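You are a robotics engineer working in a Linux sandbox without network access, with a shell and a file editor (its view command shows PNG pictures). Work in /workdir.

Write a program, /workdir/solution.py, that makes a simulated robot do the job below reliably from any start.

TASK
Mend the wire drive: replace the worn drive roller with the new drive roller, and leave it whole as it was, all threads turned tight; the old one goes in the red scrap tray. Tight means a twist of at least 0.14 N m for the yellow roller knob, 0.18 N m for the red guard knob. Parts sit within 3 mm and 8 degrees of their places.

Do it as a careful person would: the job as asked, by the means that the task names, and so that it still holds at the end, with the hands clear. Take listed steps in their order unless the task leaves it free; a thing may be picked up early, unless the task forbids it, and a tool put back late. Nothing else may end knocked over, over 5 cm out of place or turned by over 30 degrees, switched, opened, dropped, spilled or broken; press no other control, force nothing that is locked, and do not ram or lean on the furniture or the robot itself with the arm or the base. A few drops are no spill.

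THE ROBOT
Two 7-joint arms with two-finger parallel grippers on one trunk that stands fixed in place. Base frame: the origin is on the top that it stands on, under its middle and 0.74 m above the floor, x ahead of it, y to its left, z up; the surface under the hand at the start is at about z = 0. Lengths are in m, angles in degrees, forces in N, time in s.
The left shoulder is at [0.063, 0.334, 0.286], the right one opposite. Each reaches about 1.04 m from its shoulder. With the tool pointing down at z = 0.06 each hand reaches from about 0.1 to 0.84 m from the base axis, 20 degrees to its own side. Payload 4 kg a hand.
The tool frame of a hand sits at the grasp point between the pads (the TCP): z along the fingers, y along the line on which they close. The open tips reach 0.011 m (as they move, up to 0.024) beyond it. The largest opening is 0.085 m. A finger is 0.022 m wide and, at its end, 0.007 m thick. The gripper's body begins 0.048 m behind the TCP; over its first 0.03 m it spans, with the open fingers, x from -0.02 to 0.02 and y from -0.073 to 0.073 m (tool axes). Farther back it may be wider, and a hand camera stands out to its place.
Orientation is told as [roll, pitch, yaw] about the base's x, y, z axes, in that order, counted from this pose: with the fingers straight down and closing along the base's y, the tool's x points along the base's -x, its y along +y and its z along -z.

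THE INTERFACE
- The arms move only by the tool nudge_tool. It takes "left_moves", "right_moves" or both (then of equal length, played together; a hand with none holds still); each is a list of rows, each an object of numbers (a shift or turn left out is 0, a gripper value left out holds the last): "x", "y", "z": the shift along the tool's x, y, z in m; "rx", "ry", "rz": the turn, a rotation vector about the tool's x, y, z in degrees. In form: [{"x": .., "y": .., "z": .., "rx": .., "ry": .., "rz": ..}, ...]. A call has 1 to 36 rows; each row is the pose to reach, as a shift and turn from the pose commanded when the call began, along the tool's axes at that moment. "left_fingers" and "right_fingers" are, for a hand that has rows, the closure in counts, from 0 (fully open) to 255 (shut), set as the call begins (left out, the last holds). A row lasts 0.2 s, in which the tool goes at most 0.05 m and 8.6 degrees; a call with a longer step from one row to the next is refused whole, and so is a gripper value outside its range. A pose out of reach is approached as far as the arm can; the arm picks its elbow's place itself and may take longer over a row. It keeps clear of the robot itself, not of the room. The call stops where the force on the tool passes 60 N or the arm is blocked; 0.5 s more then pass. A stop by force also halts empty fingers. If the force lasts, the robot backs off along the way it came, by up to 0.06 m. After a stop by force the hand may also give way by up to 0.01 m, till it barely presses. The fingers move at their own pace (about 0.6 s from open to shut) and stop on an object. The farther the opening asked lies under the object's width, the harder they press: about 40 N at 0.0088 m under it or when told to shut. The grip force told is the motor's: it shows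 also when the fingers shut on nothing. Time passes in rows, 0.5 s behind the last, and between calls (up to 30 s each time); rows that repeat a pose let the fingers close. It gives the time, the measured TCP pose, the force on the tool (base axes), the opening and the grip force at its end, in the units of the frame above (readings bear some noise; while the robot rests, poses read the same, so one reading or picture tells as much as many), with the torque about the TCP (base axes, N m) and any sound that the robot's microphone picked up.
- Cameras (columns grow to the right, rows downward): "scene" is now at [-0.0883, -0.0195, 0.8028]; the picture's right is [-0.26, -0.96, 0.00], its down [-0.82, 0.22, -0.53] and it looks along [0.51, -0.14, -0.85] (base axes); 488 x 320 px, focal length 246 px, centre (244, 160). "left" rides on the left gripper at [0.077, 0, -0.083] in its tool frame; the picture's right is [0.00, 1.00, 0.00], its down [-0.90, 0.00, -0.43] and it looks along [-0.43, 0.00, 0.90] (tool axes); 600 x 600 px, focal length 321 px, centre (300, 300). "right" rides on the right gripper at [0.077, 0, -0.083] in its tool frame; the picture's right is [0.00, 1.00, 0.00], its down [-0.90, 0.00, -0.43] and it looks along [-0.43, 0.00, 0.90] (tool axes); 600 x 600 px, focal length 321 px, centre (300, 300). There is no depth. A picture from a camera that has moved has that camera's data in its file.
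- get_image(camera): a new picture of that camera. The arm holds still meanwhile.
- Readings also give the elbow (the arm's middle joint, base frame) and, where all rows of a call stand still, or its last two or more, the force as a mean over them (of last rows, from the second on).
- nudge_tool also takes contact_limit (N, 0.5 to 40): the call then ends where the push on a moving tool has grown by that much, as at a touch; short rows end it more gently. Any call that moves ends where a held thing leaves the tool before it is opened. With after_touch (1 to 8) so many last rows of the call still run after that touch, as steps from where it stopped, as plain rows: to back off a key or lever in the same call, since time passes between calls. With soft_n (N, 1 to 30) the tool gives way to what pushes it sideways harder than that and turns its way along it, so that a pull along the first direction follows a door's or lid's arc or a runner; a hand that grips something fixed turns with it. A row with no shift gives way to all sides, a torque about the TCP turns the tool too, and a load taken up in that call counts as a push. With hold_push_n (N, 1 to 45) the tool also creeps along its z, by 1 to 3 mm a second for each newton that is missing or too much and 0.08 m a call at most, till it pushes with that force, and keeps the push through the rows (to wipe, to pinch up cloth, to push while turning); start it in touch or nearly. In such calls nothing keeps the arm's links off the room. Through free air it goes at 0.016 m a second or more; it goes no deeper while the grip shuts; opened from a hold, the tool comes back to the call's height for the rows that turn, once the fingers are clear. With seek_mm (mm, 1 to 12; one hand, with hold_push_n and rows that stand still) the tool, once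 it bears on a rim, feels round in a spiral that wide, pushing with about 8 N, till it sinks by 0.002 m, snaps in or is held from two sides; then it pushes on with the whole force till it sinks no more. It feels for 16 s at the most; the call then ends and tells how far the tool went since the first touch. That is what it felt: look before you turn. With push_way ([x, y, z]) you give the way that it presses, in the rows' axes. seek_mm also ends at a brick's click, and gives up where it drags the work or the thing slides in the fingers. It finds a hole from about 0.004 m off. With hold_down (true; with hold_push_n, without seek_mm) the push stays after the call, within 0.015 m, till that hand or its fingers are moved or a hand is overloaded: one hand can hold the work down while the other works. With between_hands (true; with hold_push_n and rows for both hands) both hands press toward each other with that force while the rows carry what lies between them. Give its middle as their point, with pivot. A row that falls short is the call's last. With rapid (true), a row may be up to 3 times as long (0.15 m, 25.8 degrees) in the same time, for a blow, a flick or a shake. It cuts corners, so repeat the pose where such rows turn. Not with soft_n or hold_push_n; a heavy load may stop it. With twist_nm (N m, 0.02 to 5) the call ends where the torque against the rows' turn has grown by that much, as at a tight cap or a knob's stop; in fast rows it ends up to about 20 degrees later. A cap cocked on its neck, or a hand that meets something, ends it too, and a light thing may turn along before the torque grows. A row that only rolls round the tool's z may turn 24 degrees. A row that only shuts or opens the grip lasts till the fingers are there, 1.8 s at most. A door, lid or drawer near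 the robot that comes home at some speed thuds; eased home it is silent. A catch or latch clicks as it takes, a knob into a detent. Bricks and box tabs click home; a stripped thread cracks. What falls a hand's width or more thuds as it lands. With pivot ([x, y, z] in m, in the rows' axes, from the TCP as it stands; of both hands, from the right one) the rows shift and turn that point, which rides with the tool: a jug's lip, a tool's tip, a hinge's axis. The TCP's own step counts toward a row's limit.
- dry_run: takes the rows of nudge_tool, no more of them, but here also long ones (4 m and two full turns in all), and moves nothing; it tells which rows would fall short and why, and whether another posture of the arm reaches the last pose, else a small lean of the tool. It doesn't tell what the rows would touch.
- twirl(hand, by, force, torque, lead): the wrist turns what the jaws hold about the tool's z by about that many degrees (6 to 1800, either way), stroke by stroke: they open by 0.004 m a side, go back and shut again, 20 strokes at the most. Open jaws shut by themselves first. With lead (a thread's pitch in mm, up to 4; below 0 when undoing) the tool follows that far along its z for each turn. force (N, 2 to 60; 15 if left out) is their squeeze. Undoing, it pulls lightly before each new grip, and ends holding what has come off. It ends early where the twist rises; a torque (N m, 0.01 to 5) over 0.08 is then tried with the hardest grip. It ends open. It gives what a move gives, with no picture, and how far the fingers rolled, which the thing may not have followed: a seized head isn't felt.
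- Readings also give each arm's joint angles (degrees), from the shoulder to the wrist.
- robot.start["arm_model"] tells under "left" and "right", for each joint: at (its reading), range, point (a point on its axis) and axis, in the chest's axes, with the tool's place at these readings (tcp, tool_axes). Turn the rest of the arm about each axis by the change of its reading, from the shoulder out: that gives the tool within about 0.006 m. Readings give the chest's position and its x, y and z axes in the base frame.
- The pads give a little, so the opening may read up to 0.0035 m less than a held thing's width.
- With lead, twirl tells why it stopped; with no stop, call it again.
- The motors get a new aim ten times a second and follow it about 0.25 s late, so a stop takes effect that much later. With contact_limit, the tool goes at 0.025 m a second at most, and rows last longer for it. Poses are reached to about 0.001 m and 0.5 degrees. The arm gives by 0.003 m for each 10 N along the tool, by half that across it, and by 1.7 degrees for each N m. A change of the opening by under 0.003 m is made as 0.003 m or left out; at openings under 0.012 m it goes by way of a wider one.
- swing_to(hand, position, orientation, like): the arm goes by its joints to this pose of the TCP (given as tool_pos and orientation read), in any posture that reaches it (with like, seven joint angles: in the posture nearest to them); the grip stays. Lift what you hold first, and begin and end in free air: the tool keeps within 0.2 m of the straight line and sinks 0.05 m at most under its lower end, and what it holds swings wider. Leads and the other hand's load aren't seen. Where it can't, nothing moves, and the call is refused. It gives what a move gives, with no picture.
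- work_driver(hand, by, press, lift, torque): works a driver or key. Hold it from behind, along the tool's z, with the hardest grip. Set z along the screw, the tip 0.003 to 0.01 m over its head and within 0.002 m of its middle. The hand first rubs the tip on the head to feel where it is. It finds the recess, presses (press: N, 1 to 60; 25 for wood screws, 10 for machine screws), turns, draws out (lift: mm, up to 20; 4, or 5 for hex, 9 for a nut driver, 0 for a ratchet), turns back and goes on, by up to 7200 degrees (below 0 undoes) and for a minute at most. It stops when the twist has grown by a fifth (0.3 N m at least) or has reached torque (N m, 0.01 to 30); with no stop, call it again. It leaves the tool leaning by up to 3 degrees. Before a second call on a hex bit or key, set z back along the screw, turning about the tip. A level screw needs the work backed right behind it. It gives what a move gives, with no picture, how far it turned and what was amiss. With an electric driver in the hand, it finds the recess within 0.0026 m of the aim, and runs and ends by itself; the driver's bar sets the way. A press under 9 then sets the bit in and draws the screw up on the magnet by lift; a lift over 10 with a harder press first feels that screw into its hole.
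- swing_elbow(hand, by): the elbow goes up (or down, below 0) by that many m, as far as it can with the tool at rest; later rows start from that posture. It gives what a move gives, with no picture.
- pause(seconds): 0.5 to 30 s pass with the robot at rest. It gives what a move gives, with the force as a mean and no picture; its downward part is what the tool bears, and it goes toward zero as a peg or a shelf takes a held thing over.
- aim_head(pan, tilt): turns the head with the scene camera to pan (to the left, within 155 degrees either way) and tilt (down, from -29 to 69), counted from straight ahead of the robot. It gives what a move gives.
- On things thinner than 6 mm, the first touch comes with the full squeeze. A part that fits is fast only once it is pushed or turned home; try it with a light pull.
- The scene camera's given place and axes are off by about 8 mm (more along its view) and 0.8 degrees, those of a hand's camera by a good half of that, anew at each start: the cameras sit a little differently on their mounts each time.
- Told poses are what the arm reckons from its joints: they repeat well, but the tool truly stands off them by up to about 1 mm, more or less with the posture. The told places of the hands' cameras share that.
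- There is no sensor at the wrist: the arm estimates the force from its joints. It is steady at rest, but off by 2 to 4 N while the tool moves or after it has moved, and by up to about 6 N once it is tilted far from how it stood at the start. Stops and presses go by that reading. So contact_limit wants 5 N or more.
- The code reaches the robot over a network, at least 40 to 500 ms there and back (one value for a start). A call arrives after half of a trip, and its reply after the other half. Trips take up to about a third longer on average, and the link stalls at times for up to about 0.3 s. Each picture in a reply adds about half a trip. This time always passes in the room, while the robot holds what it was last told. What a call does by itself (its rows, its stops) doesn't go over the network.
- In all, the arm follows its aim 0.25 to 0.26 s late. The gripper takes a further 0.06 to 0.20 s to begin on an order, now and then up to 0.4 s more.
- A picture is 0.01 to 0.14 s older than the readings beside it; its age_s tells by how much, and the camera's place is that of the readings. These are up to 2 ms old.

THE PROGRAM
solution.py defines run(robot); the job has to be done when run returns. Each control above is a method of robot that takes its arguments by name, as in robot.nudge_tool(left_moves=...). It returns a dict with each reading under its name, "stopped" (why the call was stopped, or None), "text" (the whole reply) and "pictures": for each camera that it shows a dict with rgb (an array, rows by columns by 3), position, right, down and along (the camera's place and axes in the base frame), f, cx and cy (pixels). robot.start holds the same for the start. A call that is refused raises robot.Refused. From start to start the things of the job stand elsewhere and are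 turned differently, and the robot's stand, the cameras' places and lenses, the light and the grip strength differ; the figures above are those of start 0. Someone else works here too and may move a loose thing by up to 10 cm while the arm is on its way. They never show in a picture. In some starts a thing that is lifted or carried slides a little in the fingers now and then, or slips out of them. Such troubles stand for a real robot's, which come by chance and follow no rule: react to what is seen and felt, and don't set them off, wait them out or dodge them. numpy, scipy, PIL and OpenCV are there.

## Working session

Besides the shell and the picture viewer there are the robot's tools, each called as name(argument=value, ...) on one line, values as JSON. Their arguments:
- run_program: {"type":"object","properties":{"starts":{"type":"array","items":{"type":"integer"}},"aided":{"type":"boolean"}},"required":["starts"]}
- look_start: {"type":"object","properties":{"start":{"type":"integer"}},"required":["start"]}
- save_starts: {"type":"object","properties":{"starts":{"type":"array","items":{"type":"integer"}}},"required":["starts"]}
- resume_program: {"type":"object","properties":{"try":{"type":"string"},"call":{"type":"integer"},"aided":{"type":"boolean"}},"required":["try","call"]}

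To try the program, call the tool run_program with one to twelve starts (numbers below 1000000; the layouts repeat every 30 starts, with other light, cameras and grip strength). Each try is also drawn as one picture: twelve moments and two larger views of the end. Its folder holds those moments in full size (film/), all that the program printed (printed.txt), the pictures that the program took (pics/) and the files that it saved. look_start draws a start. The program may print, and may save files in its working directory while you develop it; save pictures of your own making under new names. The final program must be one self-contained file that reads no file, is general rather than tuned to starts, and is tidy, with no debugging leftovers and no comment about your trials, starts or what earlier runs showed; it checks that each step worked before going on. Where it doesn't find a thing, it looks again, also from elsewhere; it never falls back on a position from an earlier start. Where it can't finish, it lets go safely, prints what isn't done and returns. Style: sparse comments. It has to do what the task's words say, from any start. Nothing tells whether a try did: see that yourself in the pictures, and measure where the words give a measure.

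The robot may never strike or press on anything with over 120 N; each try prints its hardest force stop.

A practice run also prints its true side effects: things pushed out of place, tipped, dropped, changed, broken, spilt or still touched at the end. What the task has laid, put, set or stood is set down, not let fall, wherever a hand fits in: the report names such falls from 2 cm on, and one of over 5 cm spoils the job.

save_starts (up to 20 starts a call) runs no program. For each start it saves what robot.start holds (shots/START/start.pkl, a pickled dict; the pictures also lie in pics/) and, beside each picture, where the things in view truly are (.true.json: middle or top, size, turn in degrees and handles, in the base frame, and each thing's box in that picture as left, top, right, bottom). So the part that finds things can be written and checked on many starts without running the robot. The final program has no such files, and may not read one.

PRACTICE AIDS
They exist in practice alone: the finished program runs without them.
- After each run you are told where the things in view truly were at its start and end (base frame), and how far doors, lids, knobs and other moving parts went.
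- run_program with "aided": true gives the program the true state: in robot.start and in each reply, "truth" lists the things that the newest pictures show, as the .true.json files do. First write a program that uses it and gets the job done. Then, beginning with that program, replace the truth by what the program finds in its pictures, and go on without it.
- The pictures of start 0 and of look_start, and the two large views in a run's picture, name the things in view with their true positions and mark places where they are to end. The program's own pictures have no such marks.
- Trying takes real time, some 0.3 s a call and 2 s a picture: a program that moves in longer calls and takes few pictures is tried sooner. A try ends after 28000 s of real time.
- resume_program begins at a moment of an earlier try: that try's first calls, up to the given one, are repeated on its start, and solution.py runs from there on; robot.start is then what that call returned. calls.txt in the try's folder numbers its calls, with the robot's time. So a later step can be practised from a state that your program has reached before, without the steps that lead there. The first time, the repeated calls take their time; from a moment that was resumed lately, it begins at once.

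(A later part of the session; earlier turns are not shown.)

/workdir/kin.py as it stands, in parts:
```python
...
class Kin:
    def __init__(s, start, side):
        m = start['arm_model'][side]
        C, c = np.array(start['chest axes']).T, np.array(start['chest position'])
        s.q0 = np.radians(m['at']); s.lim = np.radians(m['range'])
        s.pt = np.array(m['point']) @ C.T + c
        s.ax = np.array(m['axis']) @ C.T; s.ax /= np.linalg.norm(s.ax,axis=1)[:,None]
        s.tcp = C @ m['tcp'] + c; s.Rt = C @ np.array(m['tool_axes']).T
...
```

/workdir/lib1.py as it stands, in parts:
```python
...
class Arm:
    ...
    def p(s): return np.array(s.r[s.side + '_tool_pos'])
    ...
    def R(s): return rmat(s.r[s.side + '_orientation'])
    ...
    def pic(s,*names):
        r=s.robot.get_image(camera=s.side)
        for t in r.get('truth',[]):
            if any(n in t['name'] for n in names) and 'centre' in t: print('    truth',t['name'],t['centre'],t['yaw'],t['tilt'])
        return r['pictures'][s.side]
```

View /workdir/view/a.png

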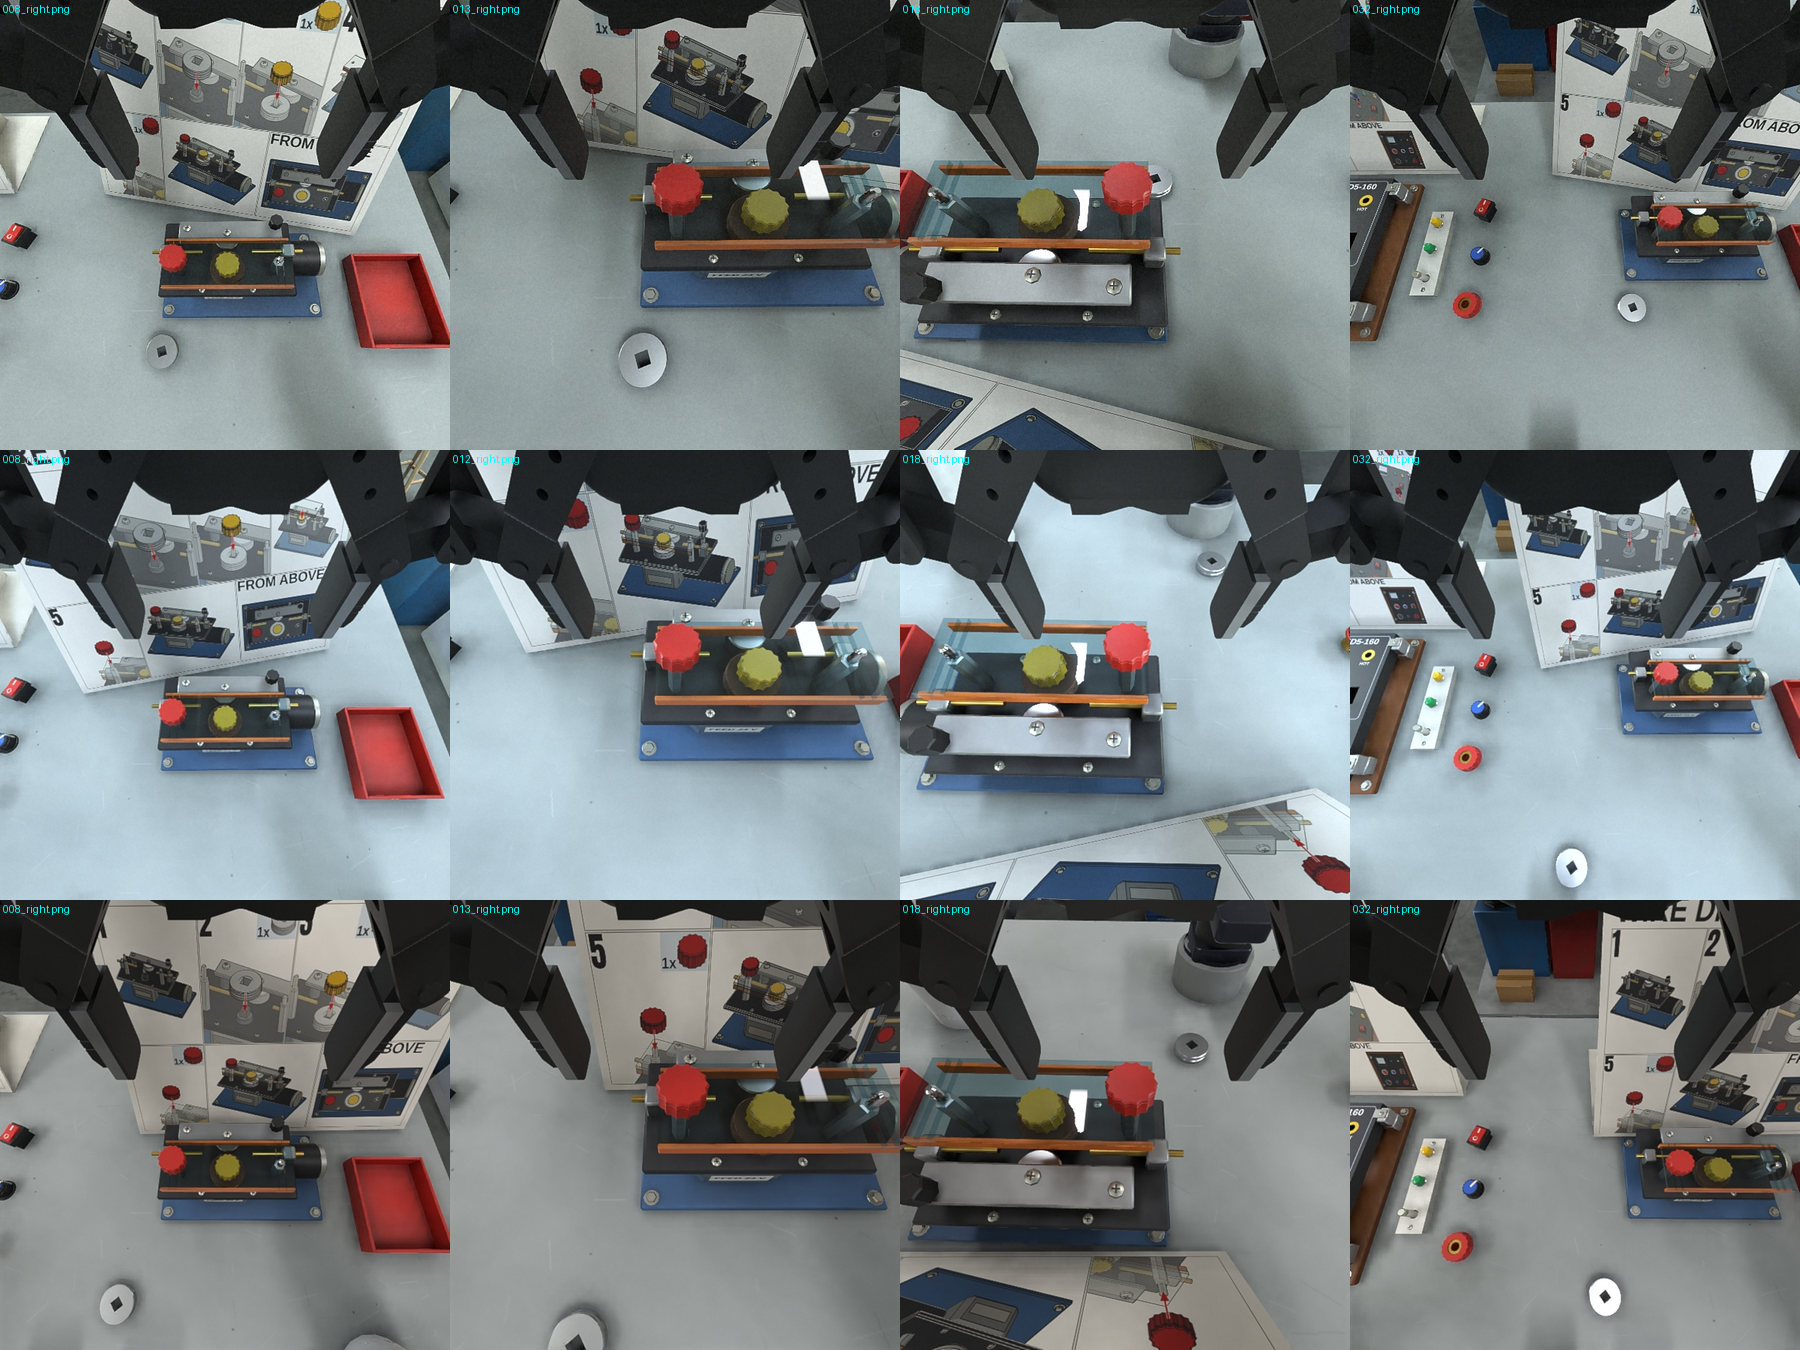

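```bash
cd /workdir; python3 -c "
from PIL import Image
L=[('runs/004_start0/pics/036_right.png',(258,165,358,265)),('runs/007_start0/pics/080_right.png',(100,320,200,420)),('runs/007_start0/pics/075_right.png',(258,320,358,420)),('runs/011_start3/pics/013_right.png',(245,300,345,400)),
('runs/008_start0/pics/113_right.png',(247,310,367,430)),('runs/008_start0/pics/106_right.png',(266,290,346,370)),('runs/007_start0/pics/053_right.png',(195,170,315,290)),('runs/007_start0/pics/053_right.png',(230,440,380,530))]
M=Image.new('RGB',(1600,800))
for i,(f,b) in enumerate(L):
    im=Image.open(f).convert('RGB').crop(b).rotate(180)
    M.paste(im.resize((400,400*im.height//im.width),Image.BICUBIC),(400*(i%4),400*(i//4)))
M.save('view/a.png')"
```

```text
(no output)
```

View /workdir/view/a.png

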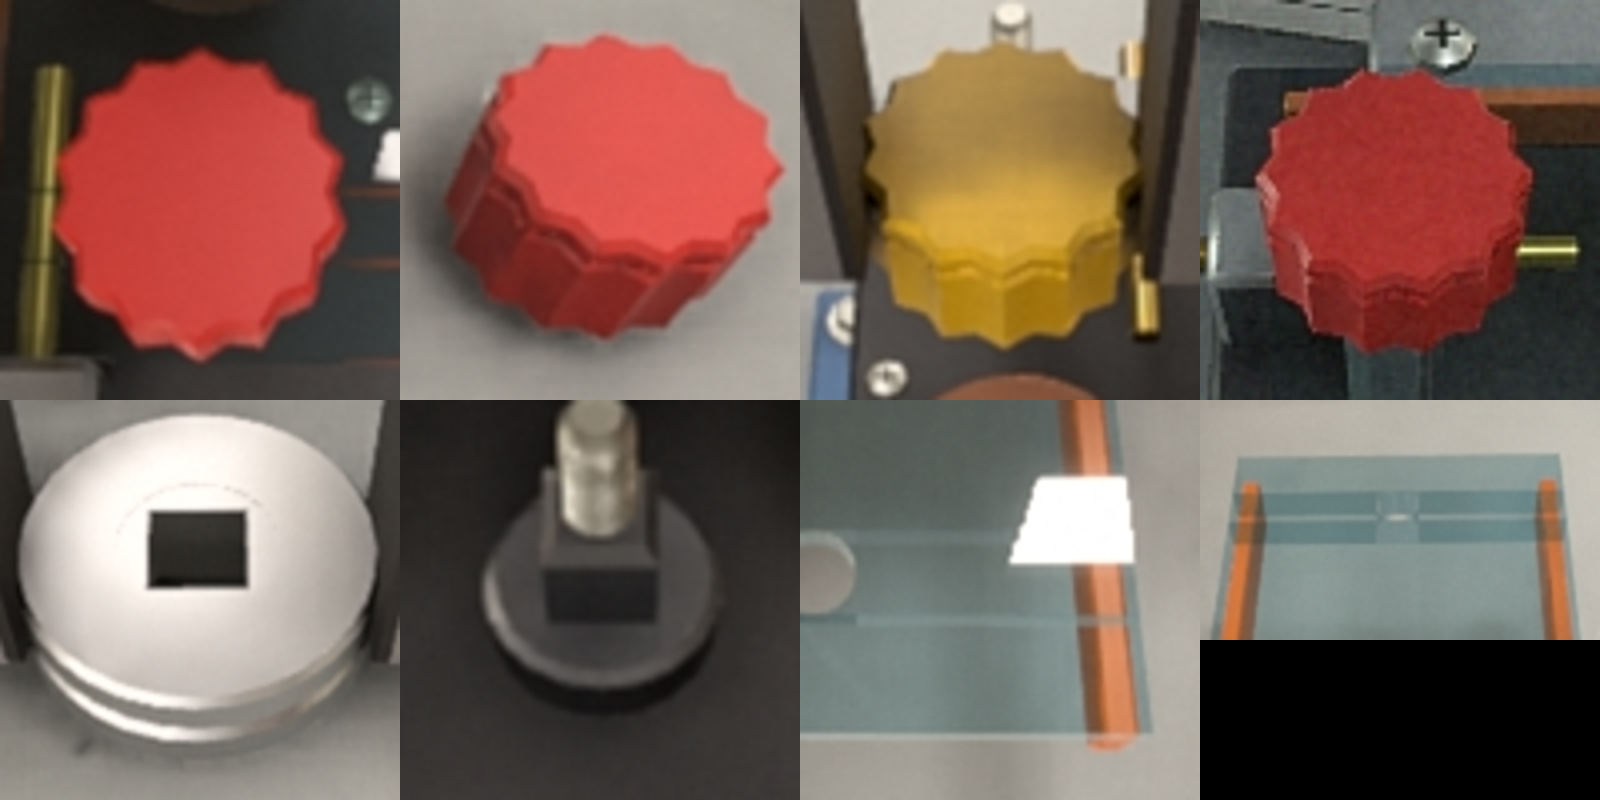

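```bash
cd /workdir; cat > dev.py <<'EOF'
import json, glob, numpy as np
from PIL import Image
def load(f):
    d = json.load(open(f.replace('.png', '.json')))
    d = {k: (np.array(v) if isinstance(v, list) else v) for k, v in d.items()}
    d['rgb'] = np.array(Image.open(f).convert('RGB')); d['file'] = f
    return d
def pics(run, cam='right'):
    return [load(f) for f in sorted(glob.glob(f'{run}/pics/*_{cam}.png'))]
def truth(s):
    T = {}
    for c in ['scene', 'left', 'right']:
        for t in json.load(open(f'shots/{s%30}/pics/000_{c}.true.json'))['things']:
            if 'centre' in t: T[t['name']] = t
    return T
EOF
cat > v0.py <<'EOF'
import numpy as np, cv2
from scipy.spatial.transform import Rotation as Rot
from scipy.ndimage import gaussian_filter1d
from scipy.optimize import least_squares
class View:
    def __init__(s, pic, mount=np.zeros(6)):
        s.rgb = pic['rgb'].astype(np.float32); s.pic=pic
        s.f, s.c = pic['f'], np.array([pic['cx'], pic['cy']]) - 0.5
        s.R0 = Rot.from_matrix(np.array([pic['right'], pic['down'], pic['along']]).T).as_matrix()
        s.p0 = np.array(pic['position'], float)
        s.mount(mount)
    def mount(s, m):
        s.R, s.p = s.R0 @ Rot.from_rotvec(m[3:]).as_matrix(), s.p0 + s.R0 @ m[:3]
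    def project(s, P):
        q = (P - s.p) @ s.R
        return s.f * q[..., :2] / np.maximum(q[..., 2:], 1e-3) + s.c
    def at_height(s, uv, z):
        uv=np.asarray(uv,float)
        d = np.concatenate([(uv - s.c) / s.f, np.ones(uv.shape[:-1] + (1,))], -1) @ s.R.T
        return s.p + d * ((z - s.p[2]) / d[..., 2:])
    def sample(s, uv):
        uv = uv.astype(np.float32)
        return cv2.remap(s.rgb, uv[..., 0], uv[..., 1], cv2.INTER_LINEAR, borderMode=cv2.BORDER_REPLICATE)
    def plan(s, centre, z, half, res):
        g = np.arange(-half, half + res / 2, res)
        X, Y = np.meshgrid(g, g, indexing='ij')
        return s.sample(s.project(np.stack([centre[0] - X, centre[1] - Y, np.full_like(X, z)], -1)))
def redness(c): return c[..., 0] - c[..., 1]
def yellowness(c): return c[..., 1] - c[..., 2]
def edges(view, uv, n, reach, chan):
    t = np.arange(-reach - 2, reach + 2.01, 0.25)
    g = chan(view.sample(uv[:, None] + n[:, None] * t[None, :, None]))
    d = -gaussian_filter1d(g, 3, axis=1, order=1)[:, 7:-7] * 4
    t = t[7:-7]
    k = np.clip(d.argmax(1), 1, len(t) - 2); i = np.arange(len(k))
    a, b, c = d[i, k - 1], d[i, k], d[i, k + 1]
    off = t[k] + 0.25 * np.clip(0.5 * (a - c) / np.minimum(a - 2 * b + c, -1e-6), -1, 1)
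    return off, b
N=112
TH=(np.arange(N)+0.5)*2*np.pi/N
def knob_rings(shape,phase=0):
    r1,r2,h1,h2,amp,z0=shape
    w=1-amp*np.abs(np.sin(7*TH))
    u=np.stack([np.cos(TH+phase),np.sin(TH+phase),0*TH],-1)
    return np.array([u*(r*w)[:,None]+[0,0,z] for r,z in ((r1,z0),(r1,h1),(r2,h2))]),u
def knob_sil(view,pos,shape,phase):
    P,u=knob_rings(shape,phase); P=P+pos
    uv=view.project(P)
    t=view.project(P[1]+1e-4*np.cross([0,0,1],u))-uv[1]
    n=np.stack([-t[:,1],t[:,0]],-1); n/=np.linalg.norm(n,axis=1)[:,None]
    n*=np.sign(((view.project(P[1]+1e-4*u)-uv[1])*n).sum(1))[:,None]
    k=(uv*n).sum(-1).argmax(0)
    return k,n
def blobs(view,chan,thr):
    m=(chan(cv2.GaussianBlur(view.rgb,(0,0),1))>thr).astype(np.uint8)
    n,lab,st,cen=cv2.connectedComponentsWithStats(m)
    return [(cen[i],st[i,4]) for i in range(1,n) if st[i,4]>40]
EOF
cat > t1.py <<'EOF'
from v0 import *; from dev import *
np.set_printoptions(precision=2,suppress=True,linewidth=150)
def rn(c): return (c[...,0]-np.maximum(c[...,1],c[...,2]))/(c[...,0]+20)
def yn(c): return (np.minimum(c[...,0],c[...,1])-c[...,2])/(c[...,0]+20)
import pickle
mounts={}
for s in (3,6,10,17,22):
    T=truth(s); V=[View(p) for p in pics(f'runs/011_start{s}')[1:11]]
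    K=[np.array(T[n]['centre']) for n in ('red guard knob','yellow roller knob')]
    K[0][2]=0.114;K[1][2]=0.088
    shape=np.array([0.0136,0.0128,0.015,0.017,0.075,0])
    ch=[redness,yellowness]
    # coarse
    obs=[]
    for v in V:
        for j,(c,thr) in enumerate(((lambda c:rn(c)*(c[...,1]-c[...,2]<0.15*c[...,0]),0.45),(lambda c:yn(c)*(c[...,1]>0.7*c[...,0]),0.35))):
            e=v.project(K[j]+[0,0,0.009]); b=[x for x in blobs(v,c,thr) if x[1]>200]
            if b:
                x=min(b,key=lambda x:np.linalg.norm(x[0]-e))
                if np.linalg.norm(x[0]-e)<30: obs.append((v,j,x[0]))
    def res(x):
        out=[]
        for v,j,u in obs:
            v.mount(x[:6]); out+=list(v.project(np.r_[x[6+2*j:8+2*j],K[j][2]+0.009])-u)
        return np.r_[out,x[:3]/0.01,x[3:6]/0.02]
    x=least_squares(res,np.r_[np.zeros(6),K[0][:2],K[1][:2]],loss='soft_l1',x_scale=1e-3).x
    print(s,len(obs),'coarse',x[:3]*1e3,np.degrees(x[3:6]),(x[6:]-np.r_[K[0][:2],K[1][:2]])*1e3)
    x=np.r_[x,0,0,shape]
    for it,reach in enumerate((4,3,2,1.5,1.5)):
        E=[]
        for v in V:
            v.mount(x[:6])
            for j in (0,1):
                pos=np.r_[x[6+2*j:8+2*j],K[j][2]]
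                k,n=knob_sil(v,pos,x[12:],x[10+j]); uv=v.project(knob_rings(x[12:],x[10+j])[0][k,np.arange(N)]+pos)
                off,b=edges(v,uv,n,reach,ch[j]); ok=(b>0.3*np.median(b))&(b>3)
                E.append((v,j,k,n,uv+n*off[:,None],ok))
        def res(x):
            out=[]
            for v,j,k,n,u,ok in E:
                v.mount(x[:6]);pos=np.r_[x[6+2*j:8+2*j],K[j][2]]
                out.append((((v.project(knob_rings(x[12:],x[10+j])[0][k,np.arange(N)]+pos)-u)*n).sum(1))[ok])
            return np.concatenate(out+[(x[12:]-shape)/[1e-3,1e-3,1e-3,1e-3,0.1,1e-3]])
        r=least_squares(res,x,loss='cauchy',f_scale=0.5,x_scale=np.r_[[1e-3]*10,.1,.1,[1e-3]*4,.1,1e-3],max_nfev=8); x=r.x
    print('   fine',x[:3]*1e3,np.degrees(x[3:6]),(x[6:10]-np.r_[K[0][:2],K[1][:2]])*1e3,np.degrees(x[10:12]),x[12:]*1e3,'mad',np.median(abs(r.fun)))
    mounts[s]=x[:6]
pickle.dump(mounts,open('mounts.pkl','wb'))
EOF
time python3 t1.py
```

```text
3 19 coarse [0.52 0.69 6.43] [0.35 0.37 0.23] [ 1.46  0.06  1.64 -0.09]
   fine [0.48 1.48 4.36] [0.3  0.37 0.3 ] [1.4  0.11 1.45 0.02] [ 24.65 -28.62] [ 12.94  12.69  15.95  16.79 -15.25   5.1 ] mad 0.4605656666306658
6 20 coarse [ 1.64  2.37 -2.64] [-0.41 -0.09  0.18] [-1.44 -0.13 -1.45 -0.01]
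   fine [ 1.93  2.79 -4.31] [-0.57 -0.18  0.26] [-1.46 -0.01 -1.48 -0.1 ] [ 18.4  -34.01] [13.55 12.97 14.92 17.04 32.97  5.4 ] mad 0.41931011476266655
10 20 coarse [-1.38 -1.87  3.  ] [ 0.53 -0.    0.42] [-1.62  0.01 -1.53 -0.6 ]
   fine [-1.53 -1.28  1.57] [0.43 0.06 0.44] [-1.69 -0.02 -1.74 -0.31] [ 24.97 -39.67] [ 13.07  12.56  15.19  16.78 -19.13   4.78] mad 0.435977382780538
17 20 coarse [ 2.71  1.67 10.67] [ 0.26  0.31 -0.39] [-0.19 -0.96 -0.12 -0.9 ]
   fine [2.64 2.09 9.07] [ 0.19  0.3  -0.36] [-0.26 -0.9  -0.19 -0.84] [-18.9   34.67] [12.9  12.25 15.28 16.63 -7.86  4.14] mad 0.47577118633799187
22 19 coarse [ 1.52 -1.32 -2.65] [-0.08  0.12 -0.32] [-0.86  0.79 -0.83  0.93]
   fine [ 1.7  -0.78 -4.93] [-0.16  0.03 -0.29] [-0.94  0.93 -1.12  0.86] [-21.87 -20.98] [13.07 12.56 15.09 16.72  1.8   5.05] mad 0.45667465585195327
real	0m5.226s
user	0m7.778s
sys	0m0.425s
```

```bash
cd /workdir; cat > t2.py <<'EOF'
from v0 import *; from dev import *
import pickle
m=pickle.load(open('mounts.pkl','rb'))
np.set_printoptions(precision=2,suppress=True,linewidth=170)
s=22; V=[View(p,m[s]) for p in pics(f'runs/011_start{s}')[1:11]]
K=np.array([0.325-0.00094,-0.06+0.00093,0.129])
out=[]
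for v in (V[8],V[2],V[3]): out.append(v.plan(K,0.129,0.02,0.0001))
v=V[8]
th=np.arange(280)*2*np.pi/280
u=np.stack([np.cos(th),np.sin(th),0*th],-1)
r=np.arange(0.011,0.016,0.00002)
g=redness(v.sample(v.project(K+u[:,None]*r[None,:,None])))
rr=r[(-gaussian_filter1d(g,10,axis=1,order=1)).argmax(1)]*1e3
print(rr.reshape(14,20).mean(0)); print(rr.reshape(14,20).mean(1))
# side view of rails / guard
im=np.hstack(out).clip(0,255).astype(np.uint8)
g=[V[i].plan(K+[0,-0.055,0],z,0.075,0.00025) for i,z in ((8,0.114),(9,0.114))]
G=np.hstack(g).clip(0,255).astype(np.uint8)
M=np.zeros((401+601,1203,3),np.uint8); M[:401]=im; M[401:,:1202]=G
Image.fromarray(M).save('view/a.png')
EOF
python3 t2.py
```

```text
[12.79 12.81 12.85 12.93 13.05 13.17 13.29 13.42 13.54 13.61 13.65 13.61 13.54 13.42 13.3  13.17 13.06 12.95 12.87 12.81]
[13.13 13.33 13.58 13.7  13.39 13.12 12.87 12.86 13.04 13.12 13.23 13.09 13.15 13.07]
```

View /workdir/view/a.png

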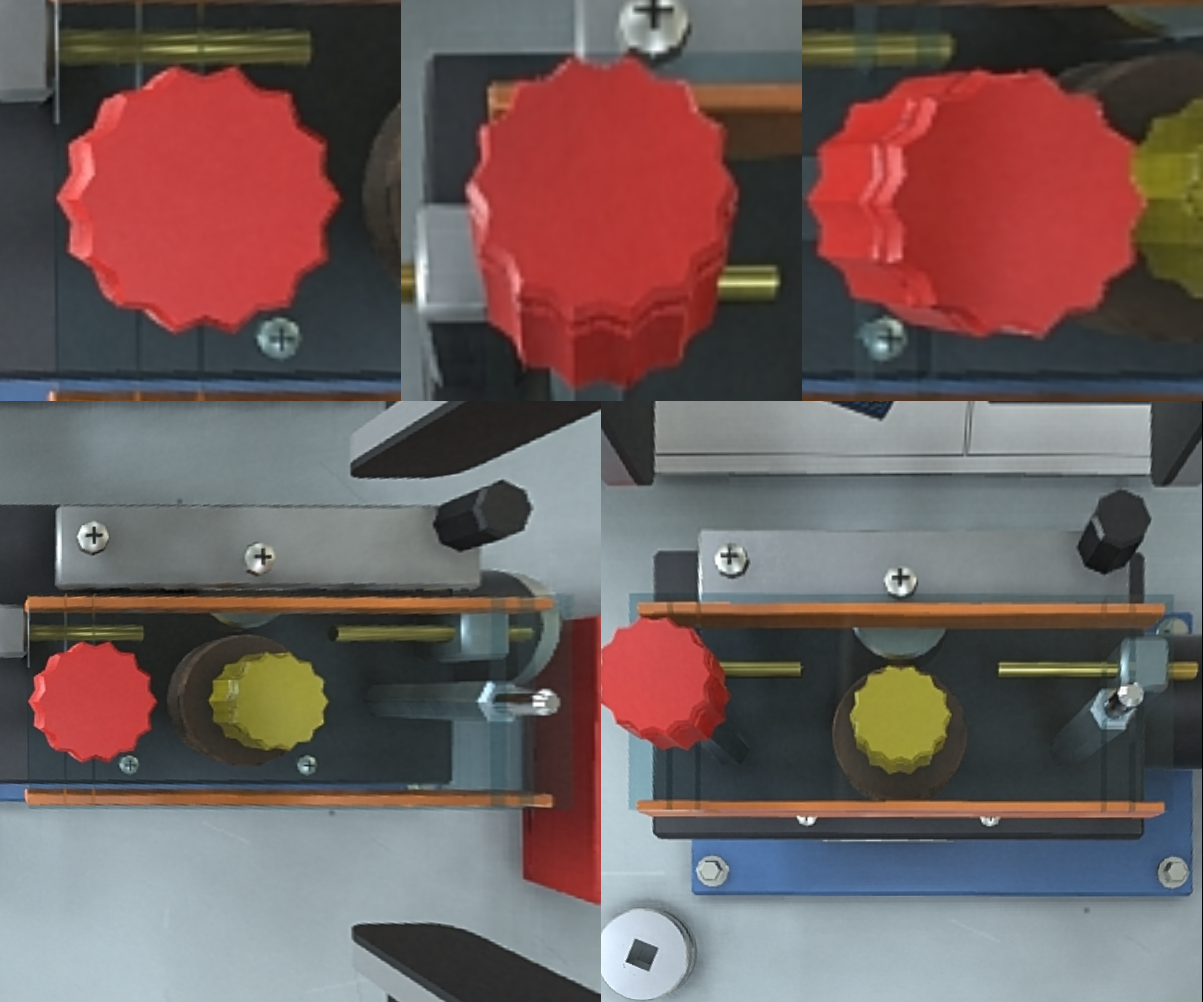

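```bash
cd /workdir
mkdir -p src; cat > src/10_vision.py <<'EOF'
import cv2
import numpy as np
from scipy.ndimage import gaussian_filter1d, maximum_filter
from scipy.optimize import least_squares
from scipy.spatial.transform import Rotation

UP = np.array([0.0, 0.0, 1.0])


def turn(vector):
    return Rotation.from_rotvec(vector).as_matrix()


def about_z(degrees):
    return turn(UP * np.radians(degrees))


def wrap(angle, period=360.0):
    return (angle + period / 2) % period - period / 2


class Pose:
    def __init__(self, p, R=None):
        self.p = np.array(p, float)
        self.R = np.eye(3) if R is None else R

    def __matmul__(self, other):
        return Pose(self.apply(other.p), self.R @ other.R)

    def apply(self, points):
        return np.asarray(points) @ self.R.T + self.p

    def inverse(self):
        return Pose(-self.R.T @ self.p, self.R.T)

    def shifted(self, by):
        return Pose(self.p + by, self.R)

    def at_height(self, z):
        return Pose([self.p[0], self.p[1], z], self.R)

    @property
    def yaw(self):
        return np.degrees(np.arctan2(self.R[1, 0] - self.R[0, 1], self.R[0, 0] + self.R[1, 1]))

    @property
    def tilt(self):
        return np.degrees(np.arccos(np.clip(self.R[2, 2], -1, 1)))


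class View:
    """A picture, with its camera corrected by the error of the mount."""

    def __init__(self, picture, mount):
        self.rgb = picture["rgb"].astype(np.float32)
        self.f = picture["f"]
        self.centre = np.array([picture["cx"], picture["cy"]]) - 0.5
        axes = np.array([picture["right"], picture["down"], picture["along"]]).T
        self.told = Pose(picture["position"], Rotation.from_matrix(axes).as_matrix())
        self.correct(mount)

    def correct(self, mount):
        self.eye = self.told @ Pose(mount[:3], turn(mount[3:6]))

    def project(self, points):
        q = (points - self.eye.p) @ self.eye.R
        return self.f * q[..., :2] / np.maximum(q[..., 2:], 1e-3) + self.centre

    def on_level(self, pixel, z):
        ray = self.eye.R @ np.append((np.asarray(pixel) - self.centre) / self.f, 1.0)
        return self.eye.p + ray * (z - self.eye.p[2]) / min(ray[2], -1e-3)

    def scale(self, point):
        return self.f / max((point - self.eye.p) @ self.eye.R[:, 2], 1e-3)

    def inside(self, pixels, margin=3):
        limit = np.array(self.rgb.shape[1::-1]) - 1 - margin
        return ((pixels > margin) & (pixels < limit)).all(-1)

    def sample(self, pixels):
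        pixels = np.clip(pixels, -1e4, 1e4).astype(np.float32)
        return cv2.remap(self.rgb, pixels[..., 0], pixels[..., 1], cv2.INTER_LINEAR,
                         borderMode=cv2.BORDER_REPLICATE)


def unit(vectors):
    return vectors / np.maximum(np.linalg.norm(vectors, axis=-1, keepdims=True), 1e-12)


def image_normals(view, pose, points, tangents, outwards):
    at = view.project(pose.apply(points))
    along = view.project(pose.apply(points + 1e-4 * tangents)) - at
    normals = unit(along[:, ::-1] * [-1, 1])
    out = view.project(pose.apply(points + 1e-4 * outwards)) - at
    return normals * np.where((normals * out).sum(1) < 0, -1, 1)[:, None]


def circle(count):
    angles = (np.arange(count) + 0.5) * 2 * np.pi / count
    return angles, np.stack([np.cos(angles), np.sin(angles), 0 * angles], -1)


class Knob:
    """A star-shaped knob; its origin is the middle of its underside."""
    rings = np.array([[0.0137, 0.005], [0.0137, 0.015], [0.0129, 0.017]])
    flute = 0.07
    angles, spokes = circle(112)

    def __init__(self, channel):
        self.channel = channel

    def outline(self, view, pose, smooth=False):
        dent = np.full(len(self.angles), 2 / np.pi) if smooth else np.abs(np.sin(7 * self.angles))
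        rim = self.spokes * (1 - self.flute * dent)[:, None]
        rings = np.array([rim * r + UP * z for r, z in self.rings])
        normals = image_normals(view, pose, rings[1], np.cross(UP, self.spokes), self.spokes)
        outermost = (view.project(pose.apply(rings)) * normals).sum(-1).argmax(0)
        return rings[outermost, np.arange(len(rim))], normals


class Guard:
    """The two orange rails, along y; the origin is in the middle of their underside."""
    size = np.array([0.0237, 0.0267, 0.0675, 0.0, 0.008])

    @staticmethod
    def channel(c):
        return c[..., 0] - 0.5 * (c[..., 1] + c[..., 2])

    def outline(self, view, pose, smooth=False):
        inner, outer, length, bottom, top = self.size
        half = np.array([outer - inner, 2 * length, top - bottom]) / 2
        eye, axes = pose.inverse().apply(view.eye.p), np.eye(3)
        points, tangents, outwards = [], [], []
        for side in (-1, 1):
            middle = np.array([side * (inner + outer) / 2, 0, (top + bottom) / 2])
            for k, count in enumerate((4, 30, 6)):
                i, j = (k + 1) % 3, (k + 2) % 3
                for a, b in ((1, 1), (1, -1), (-1, 1), (-1, -1)):
                    edge = middle + a * half[i] * axes[i] + b * half[j] * axes[j]
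                    if (a * (eye - edge)[i] > 0) != (b * (eye - edge)[j] > 0):
                        spread = np.linspace(-1, 1, count) * (0.95 if k == 1 else 0.5) * half[k]
                        points += [edge + s * axes[k] for s in spread]
                        tangents += [axes[k]] * count
                        outwards += [a * axes[i] + b * axes[j]] * count
        points = np.array(points)
        return points, image_normals(view, pose, points, np.array(tangents), np.array(outwards))


class Roller:
    """The rim and the square hole of a roller's top; the origin is the middle of its underside."""
    size = np.array([0.0197, 0.0053, 0.012])
    channel = None
    spokes = circle(64)[1]
    sides = np.repeat([[1.0, 0, 0], [0, 1, 0], [-1, 0, 0], [0, -1, 0]], 10, axis=0)

    def outline(self, view, pose, smooth=False):
        radius, hole, top = self.size
        spread = np.tile(np.linspace(-0.75, 0.75, 10), 4)[:, None]
        square = hole * (self.sides + spread * np.cross(UP, self.sides))
        points = np.vstack([self.spokes * radius, square]) + UP * top
        outwards = np.vstack([self.spokes, self.sides])
        return points, image_normals(view, pose, points, np.cross(UP, outwards), outwards)


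RED = Knob(lambda c: c[..., 0] - c[..., 1])
YELLOW = Knob(lambda c: 0.5 * (c[..., 0] + c[..., 1]) - c[..., 2])
GUARD, ROLLER = Guard(), Roller()


def find_edges(view, model, pose, reach, smooth=False):
    """The model's outline points, with the nearest real edge within reach pixels of each."""
    points, normals = model.outline(view, pose, smooth)
    pixels = view.project(pose.apply(points))
    steps = np.arange(-reach - 2, reach + 2.01, 0.25)
    colours = view.sample(pixels[:, None] + normals[:, None] * steps[None, :, None])
    if model.channel:
        slope = -4 * gaussian_filter1d(model.channel(colours), 3, axis=1, order=1)
    else:
        slope = 4 * np.linalg.norm(gaussian_filter1d(colours, 3, axis=1, order=1), axis=-1) / 3 ** 0.5
    slope, steps = slope[:, 7:-7], steps[7:-7]
    peak = (slope[:, 1:-1] >= slope[:, :-2]) & (slope[:, 1:-1] >= slope[:, 2:])
    rank = np.where(peak, np.sqrt(np.maximum(slope[:, 1:-1], 0)) * (1 - 0.4 * (steps[1:-1] / reach) ** 2), 0)
    row, k = np.arange(len(points)), rank.argmax(1) + 1
    a, b, c = slope[row, k - 1], slope[row, k], slope[row, k + 1]
    offsets = steps[k] + 0.25 * np.clip(0.5 * (a - c) / np.minimum(a - 2 * b + c, -1e-6), -1, 1)
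    found = (rank.max(1) > 0) & (b > 2.5) & view.inside(pixels)
    return points, normals, pixels + normals * offsets[:, None], found


def miss(view, pose, edges):
    points, normals, targets, _ = edges
    return ((view.project(pose.apply(points)) - targets) * normals).sum(1)
EOF
cat > t3.py <<'EOF'
import sys; sys.path.insert(0,'.')
exec(open('src/10_vision.py').read())
from dev import *
import pickle
np.set_printoptions(precision=2,suppress=True,linewidth=170)
m=pickle.load(open('mounts.pkl','rb'))
off={3:(1.4,0.1),6:(-1.46,0),10:(-1.7,-0.1),17:(-0.2,-0.9),22:(-1,0.9)}
for s in (3,6,10,17,22):
    T=truth(s); V=[View(p,m[s]) for p in pics(f'runs/011_start{s}')[1:11]]
    D=np.array(T['yellow roller knob']['centre'][:2])+np.array(off[s])*1e-3
    x0=np.r_[m[s],D+[0,0.055],D,D,np.pi/2,np.pi/2,0, 0.0137,0.005,0.015,0.0129,0.017,0.07, Guard.size]
    def setup(x):
        Knob.rings=np.array([[x[15],x[16]],[x[15],x[17]],[x[18],x[19]]]); Knob.flute=x[20]; Guard.size=x[21:26]
        return [(RED,Pose([*x[6:8],0.114],turn(UP*x[12]))),(YELLOW,Pose([*x[8:10],0.088],turn(UP*x[13]))),(GUARD,Pose([*x[10:12],0.102],turn(UP*x[14])))]
    x=x0.copy()
    for reach in (3,2,1.5,1.5,1.5):
        E=[]
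        for v in V:
            v.correct(x)
            E.append([find_edges(v,mo,po,reach) for mo,po in setup(x)])
        def res(x):
            out=[]
            S=setup(x)
            for v,es in zip(V,E):
                v.correct(x)
                for (mo,po),e in zip(S,es):
                    P,_=mo.outline(v,po)
                    if len(P)!=len(e[0]) or np.abs(P-e[0]).max()>0.003:
                        P=e[0] if len(P)!=len(e[0]) else np.where((np.abs(P-e[0]).max(1)>0.003)[:,None],e[0],P)
                    out.append(miss(v,po,(P,)+e[1:])[e[3]])
            return np.concatenate(out+[(x[15:]-x0[15:])/np.r_[[1e-3]*5,0.1,[1e-3]*5]])
        r=least_squares(res,x,loss='cauchy',f_scale=0.4,x_scale=np.r_[[1e-3]*12,.05,.05,.01,[1e-3]*5,.05,[1e-3]*5],max_nfev=5); x=r.x
    Dt=np.array(T['yellow roller knob']['centre'][:2])
    print(s,x[:3]*1e3,np.degrees(x[3:6]),(x[6:12]-np.r_[Dt+[0,0.055],Dt,Dt])*1e3,np.degrees(x[12:15]),'\n    ',x[15:21]*1e3,x[21:]*1e3,'mad',np.median(abs(r.fun)))
    m[s]=x[:6]
pickle.dump(m,open('mounts2.pkl','wb'))
EOF
time python3 t3.py
```

```text
3 [0.63 1.22 4.34] [0.24 0.31 0.33] [ 1.4   0.11  1.4  -0.04  1.4   0.19] [101.48  82.74  -0.04] 
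     [12.91  4.92 15.6  12.72 16.55 -9.02] [24.17 27.02 67.95  0.57  8.07] mad 0.33343513697426985
6 [ 1.93  2.64 -4.02] [-0.59 -0.2   0.23] [-1.45 -0.02 -1.53 -0.1  -1.58  0.13] [79.53 78.13 -0.1 ] 
     [ 12.9    5.21  14.8   12.41  16.72 -35.38] [24.04 27.02 67.85  0.72  7.94] mad 0.3641382147389021
10 [-1.61 -1.35  1.44] [0.39 0.07 0.45] [-1.72 -0.02 -1.79 -0.31 -1.84  0.04] [93.62 73.5  -0.14] 
     [13.33  4.85 15.43 12.8  16.89 18.8 ] [24.11 27.16 68.1   0.78  7.96] mad 0.4128105921031334
17 [2.6  2.14 8.22] [ 0.11  0.3  -0.41] [-0.31 -0.87 -0.18 -0.9  -0.18 -0.79] [79.42 92.13  0.1 ] 
     [13.16  4.91 15.78 12.71 17.09 22.92] [24.06 27.1  67.92  0.78  7.86] mad 0.3417418179107292
22 [ 1.71 -0.88 -4.83] [-0.21  0.02 -0.27] [-0.93  0.91 -1.14  0.86 -1.12  1.09] [79.24 83.72 -0.18] 
     [12.99  5.17 15.21 12.55 16.6  -6.7 ] [24.07 26.9  67.7   0.61  8.16] mad 0.34368567907336967
real	0m17.751s
user	0m22.965s
sys	0m0.264s
```

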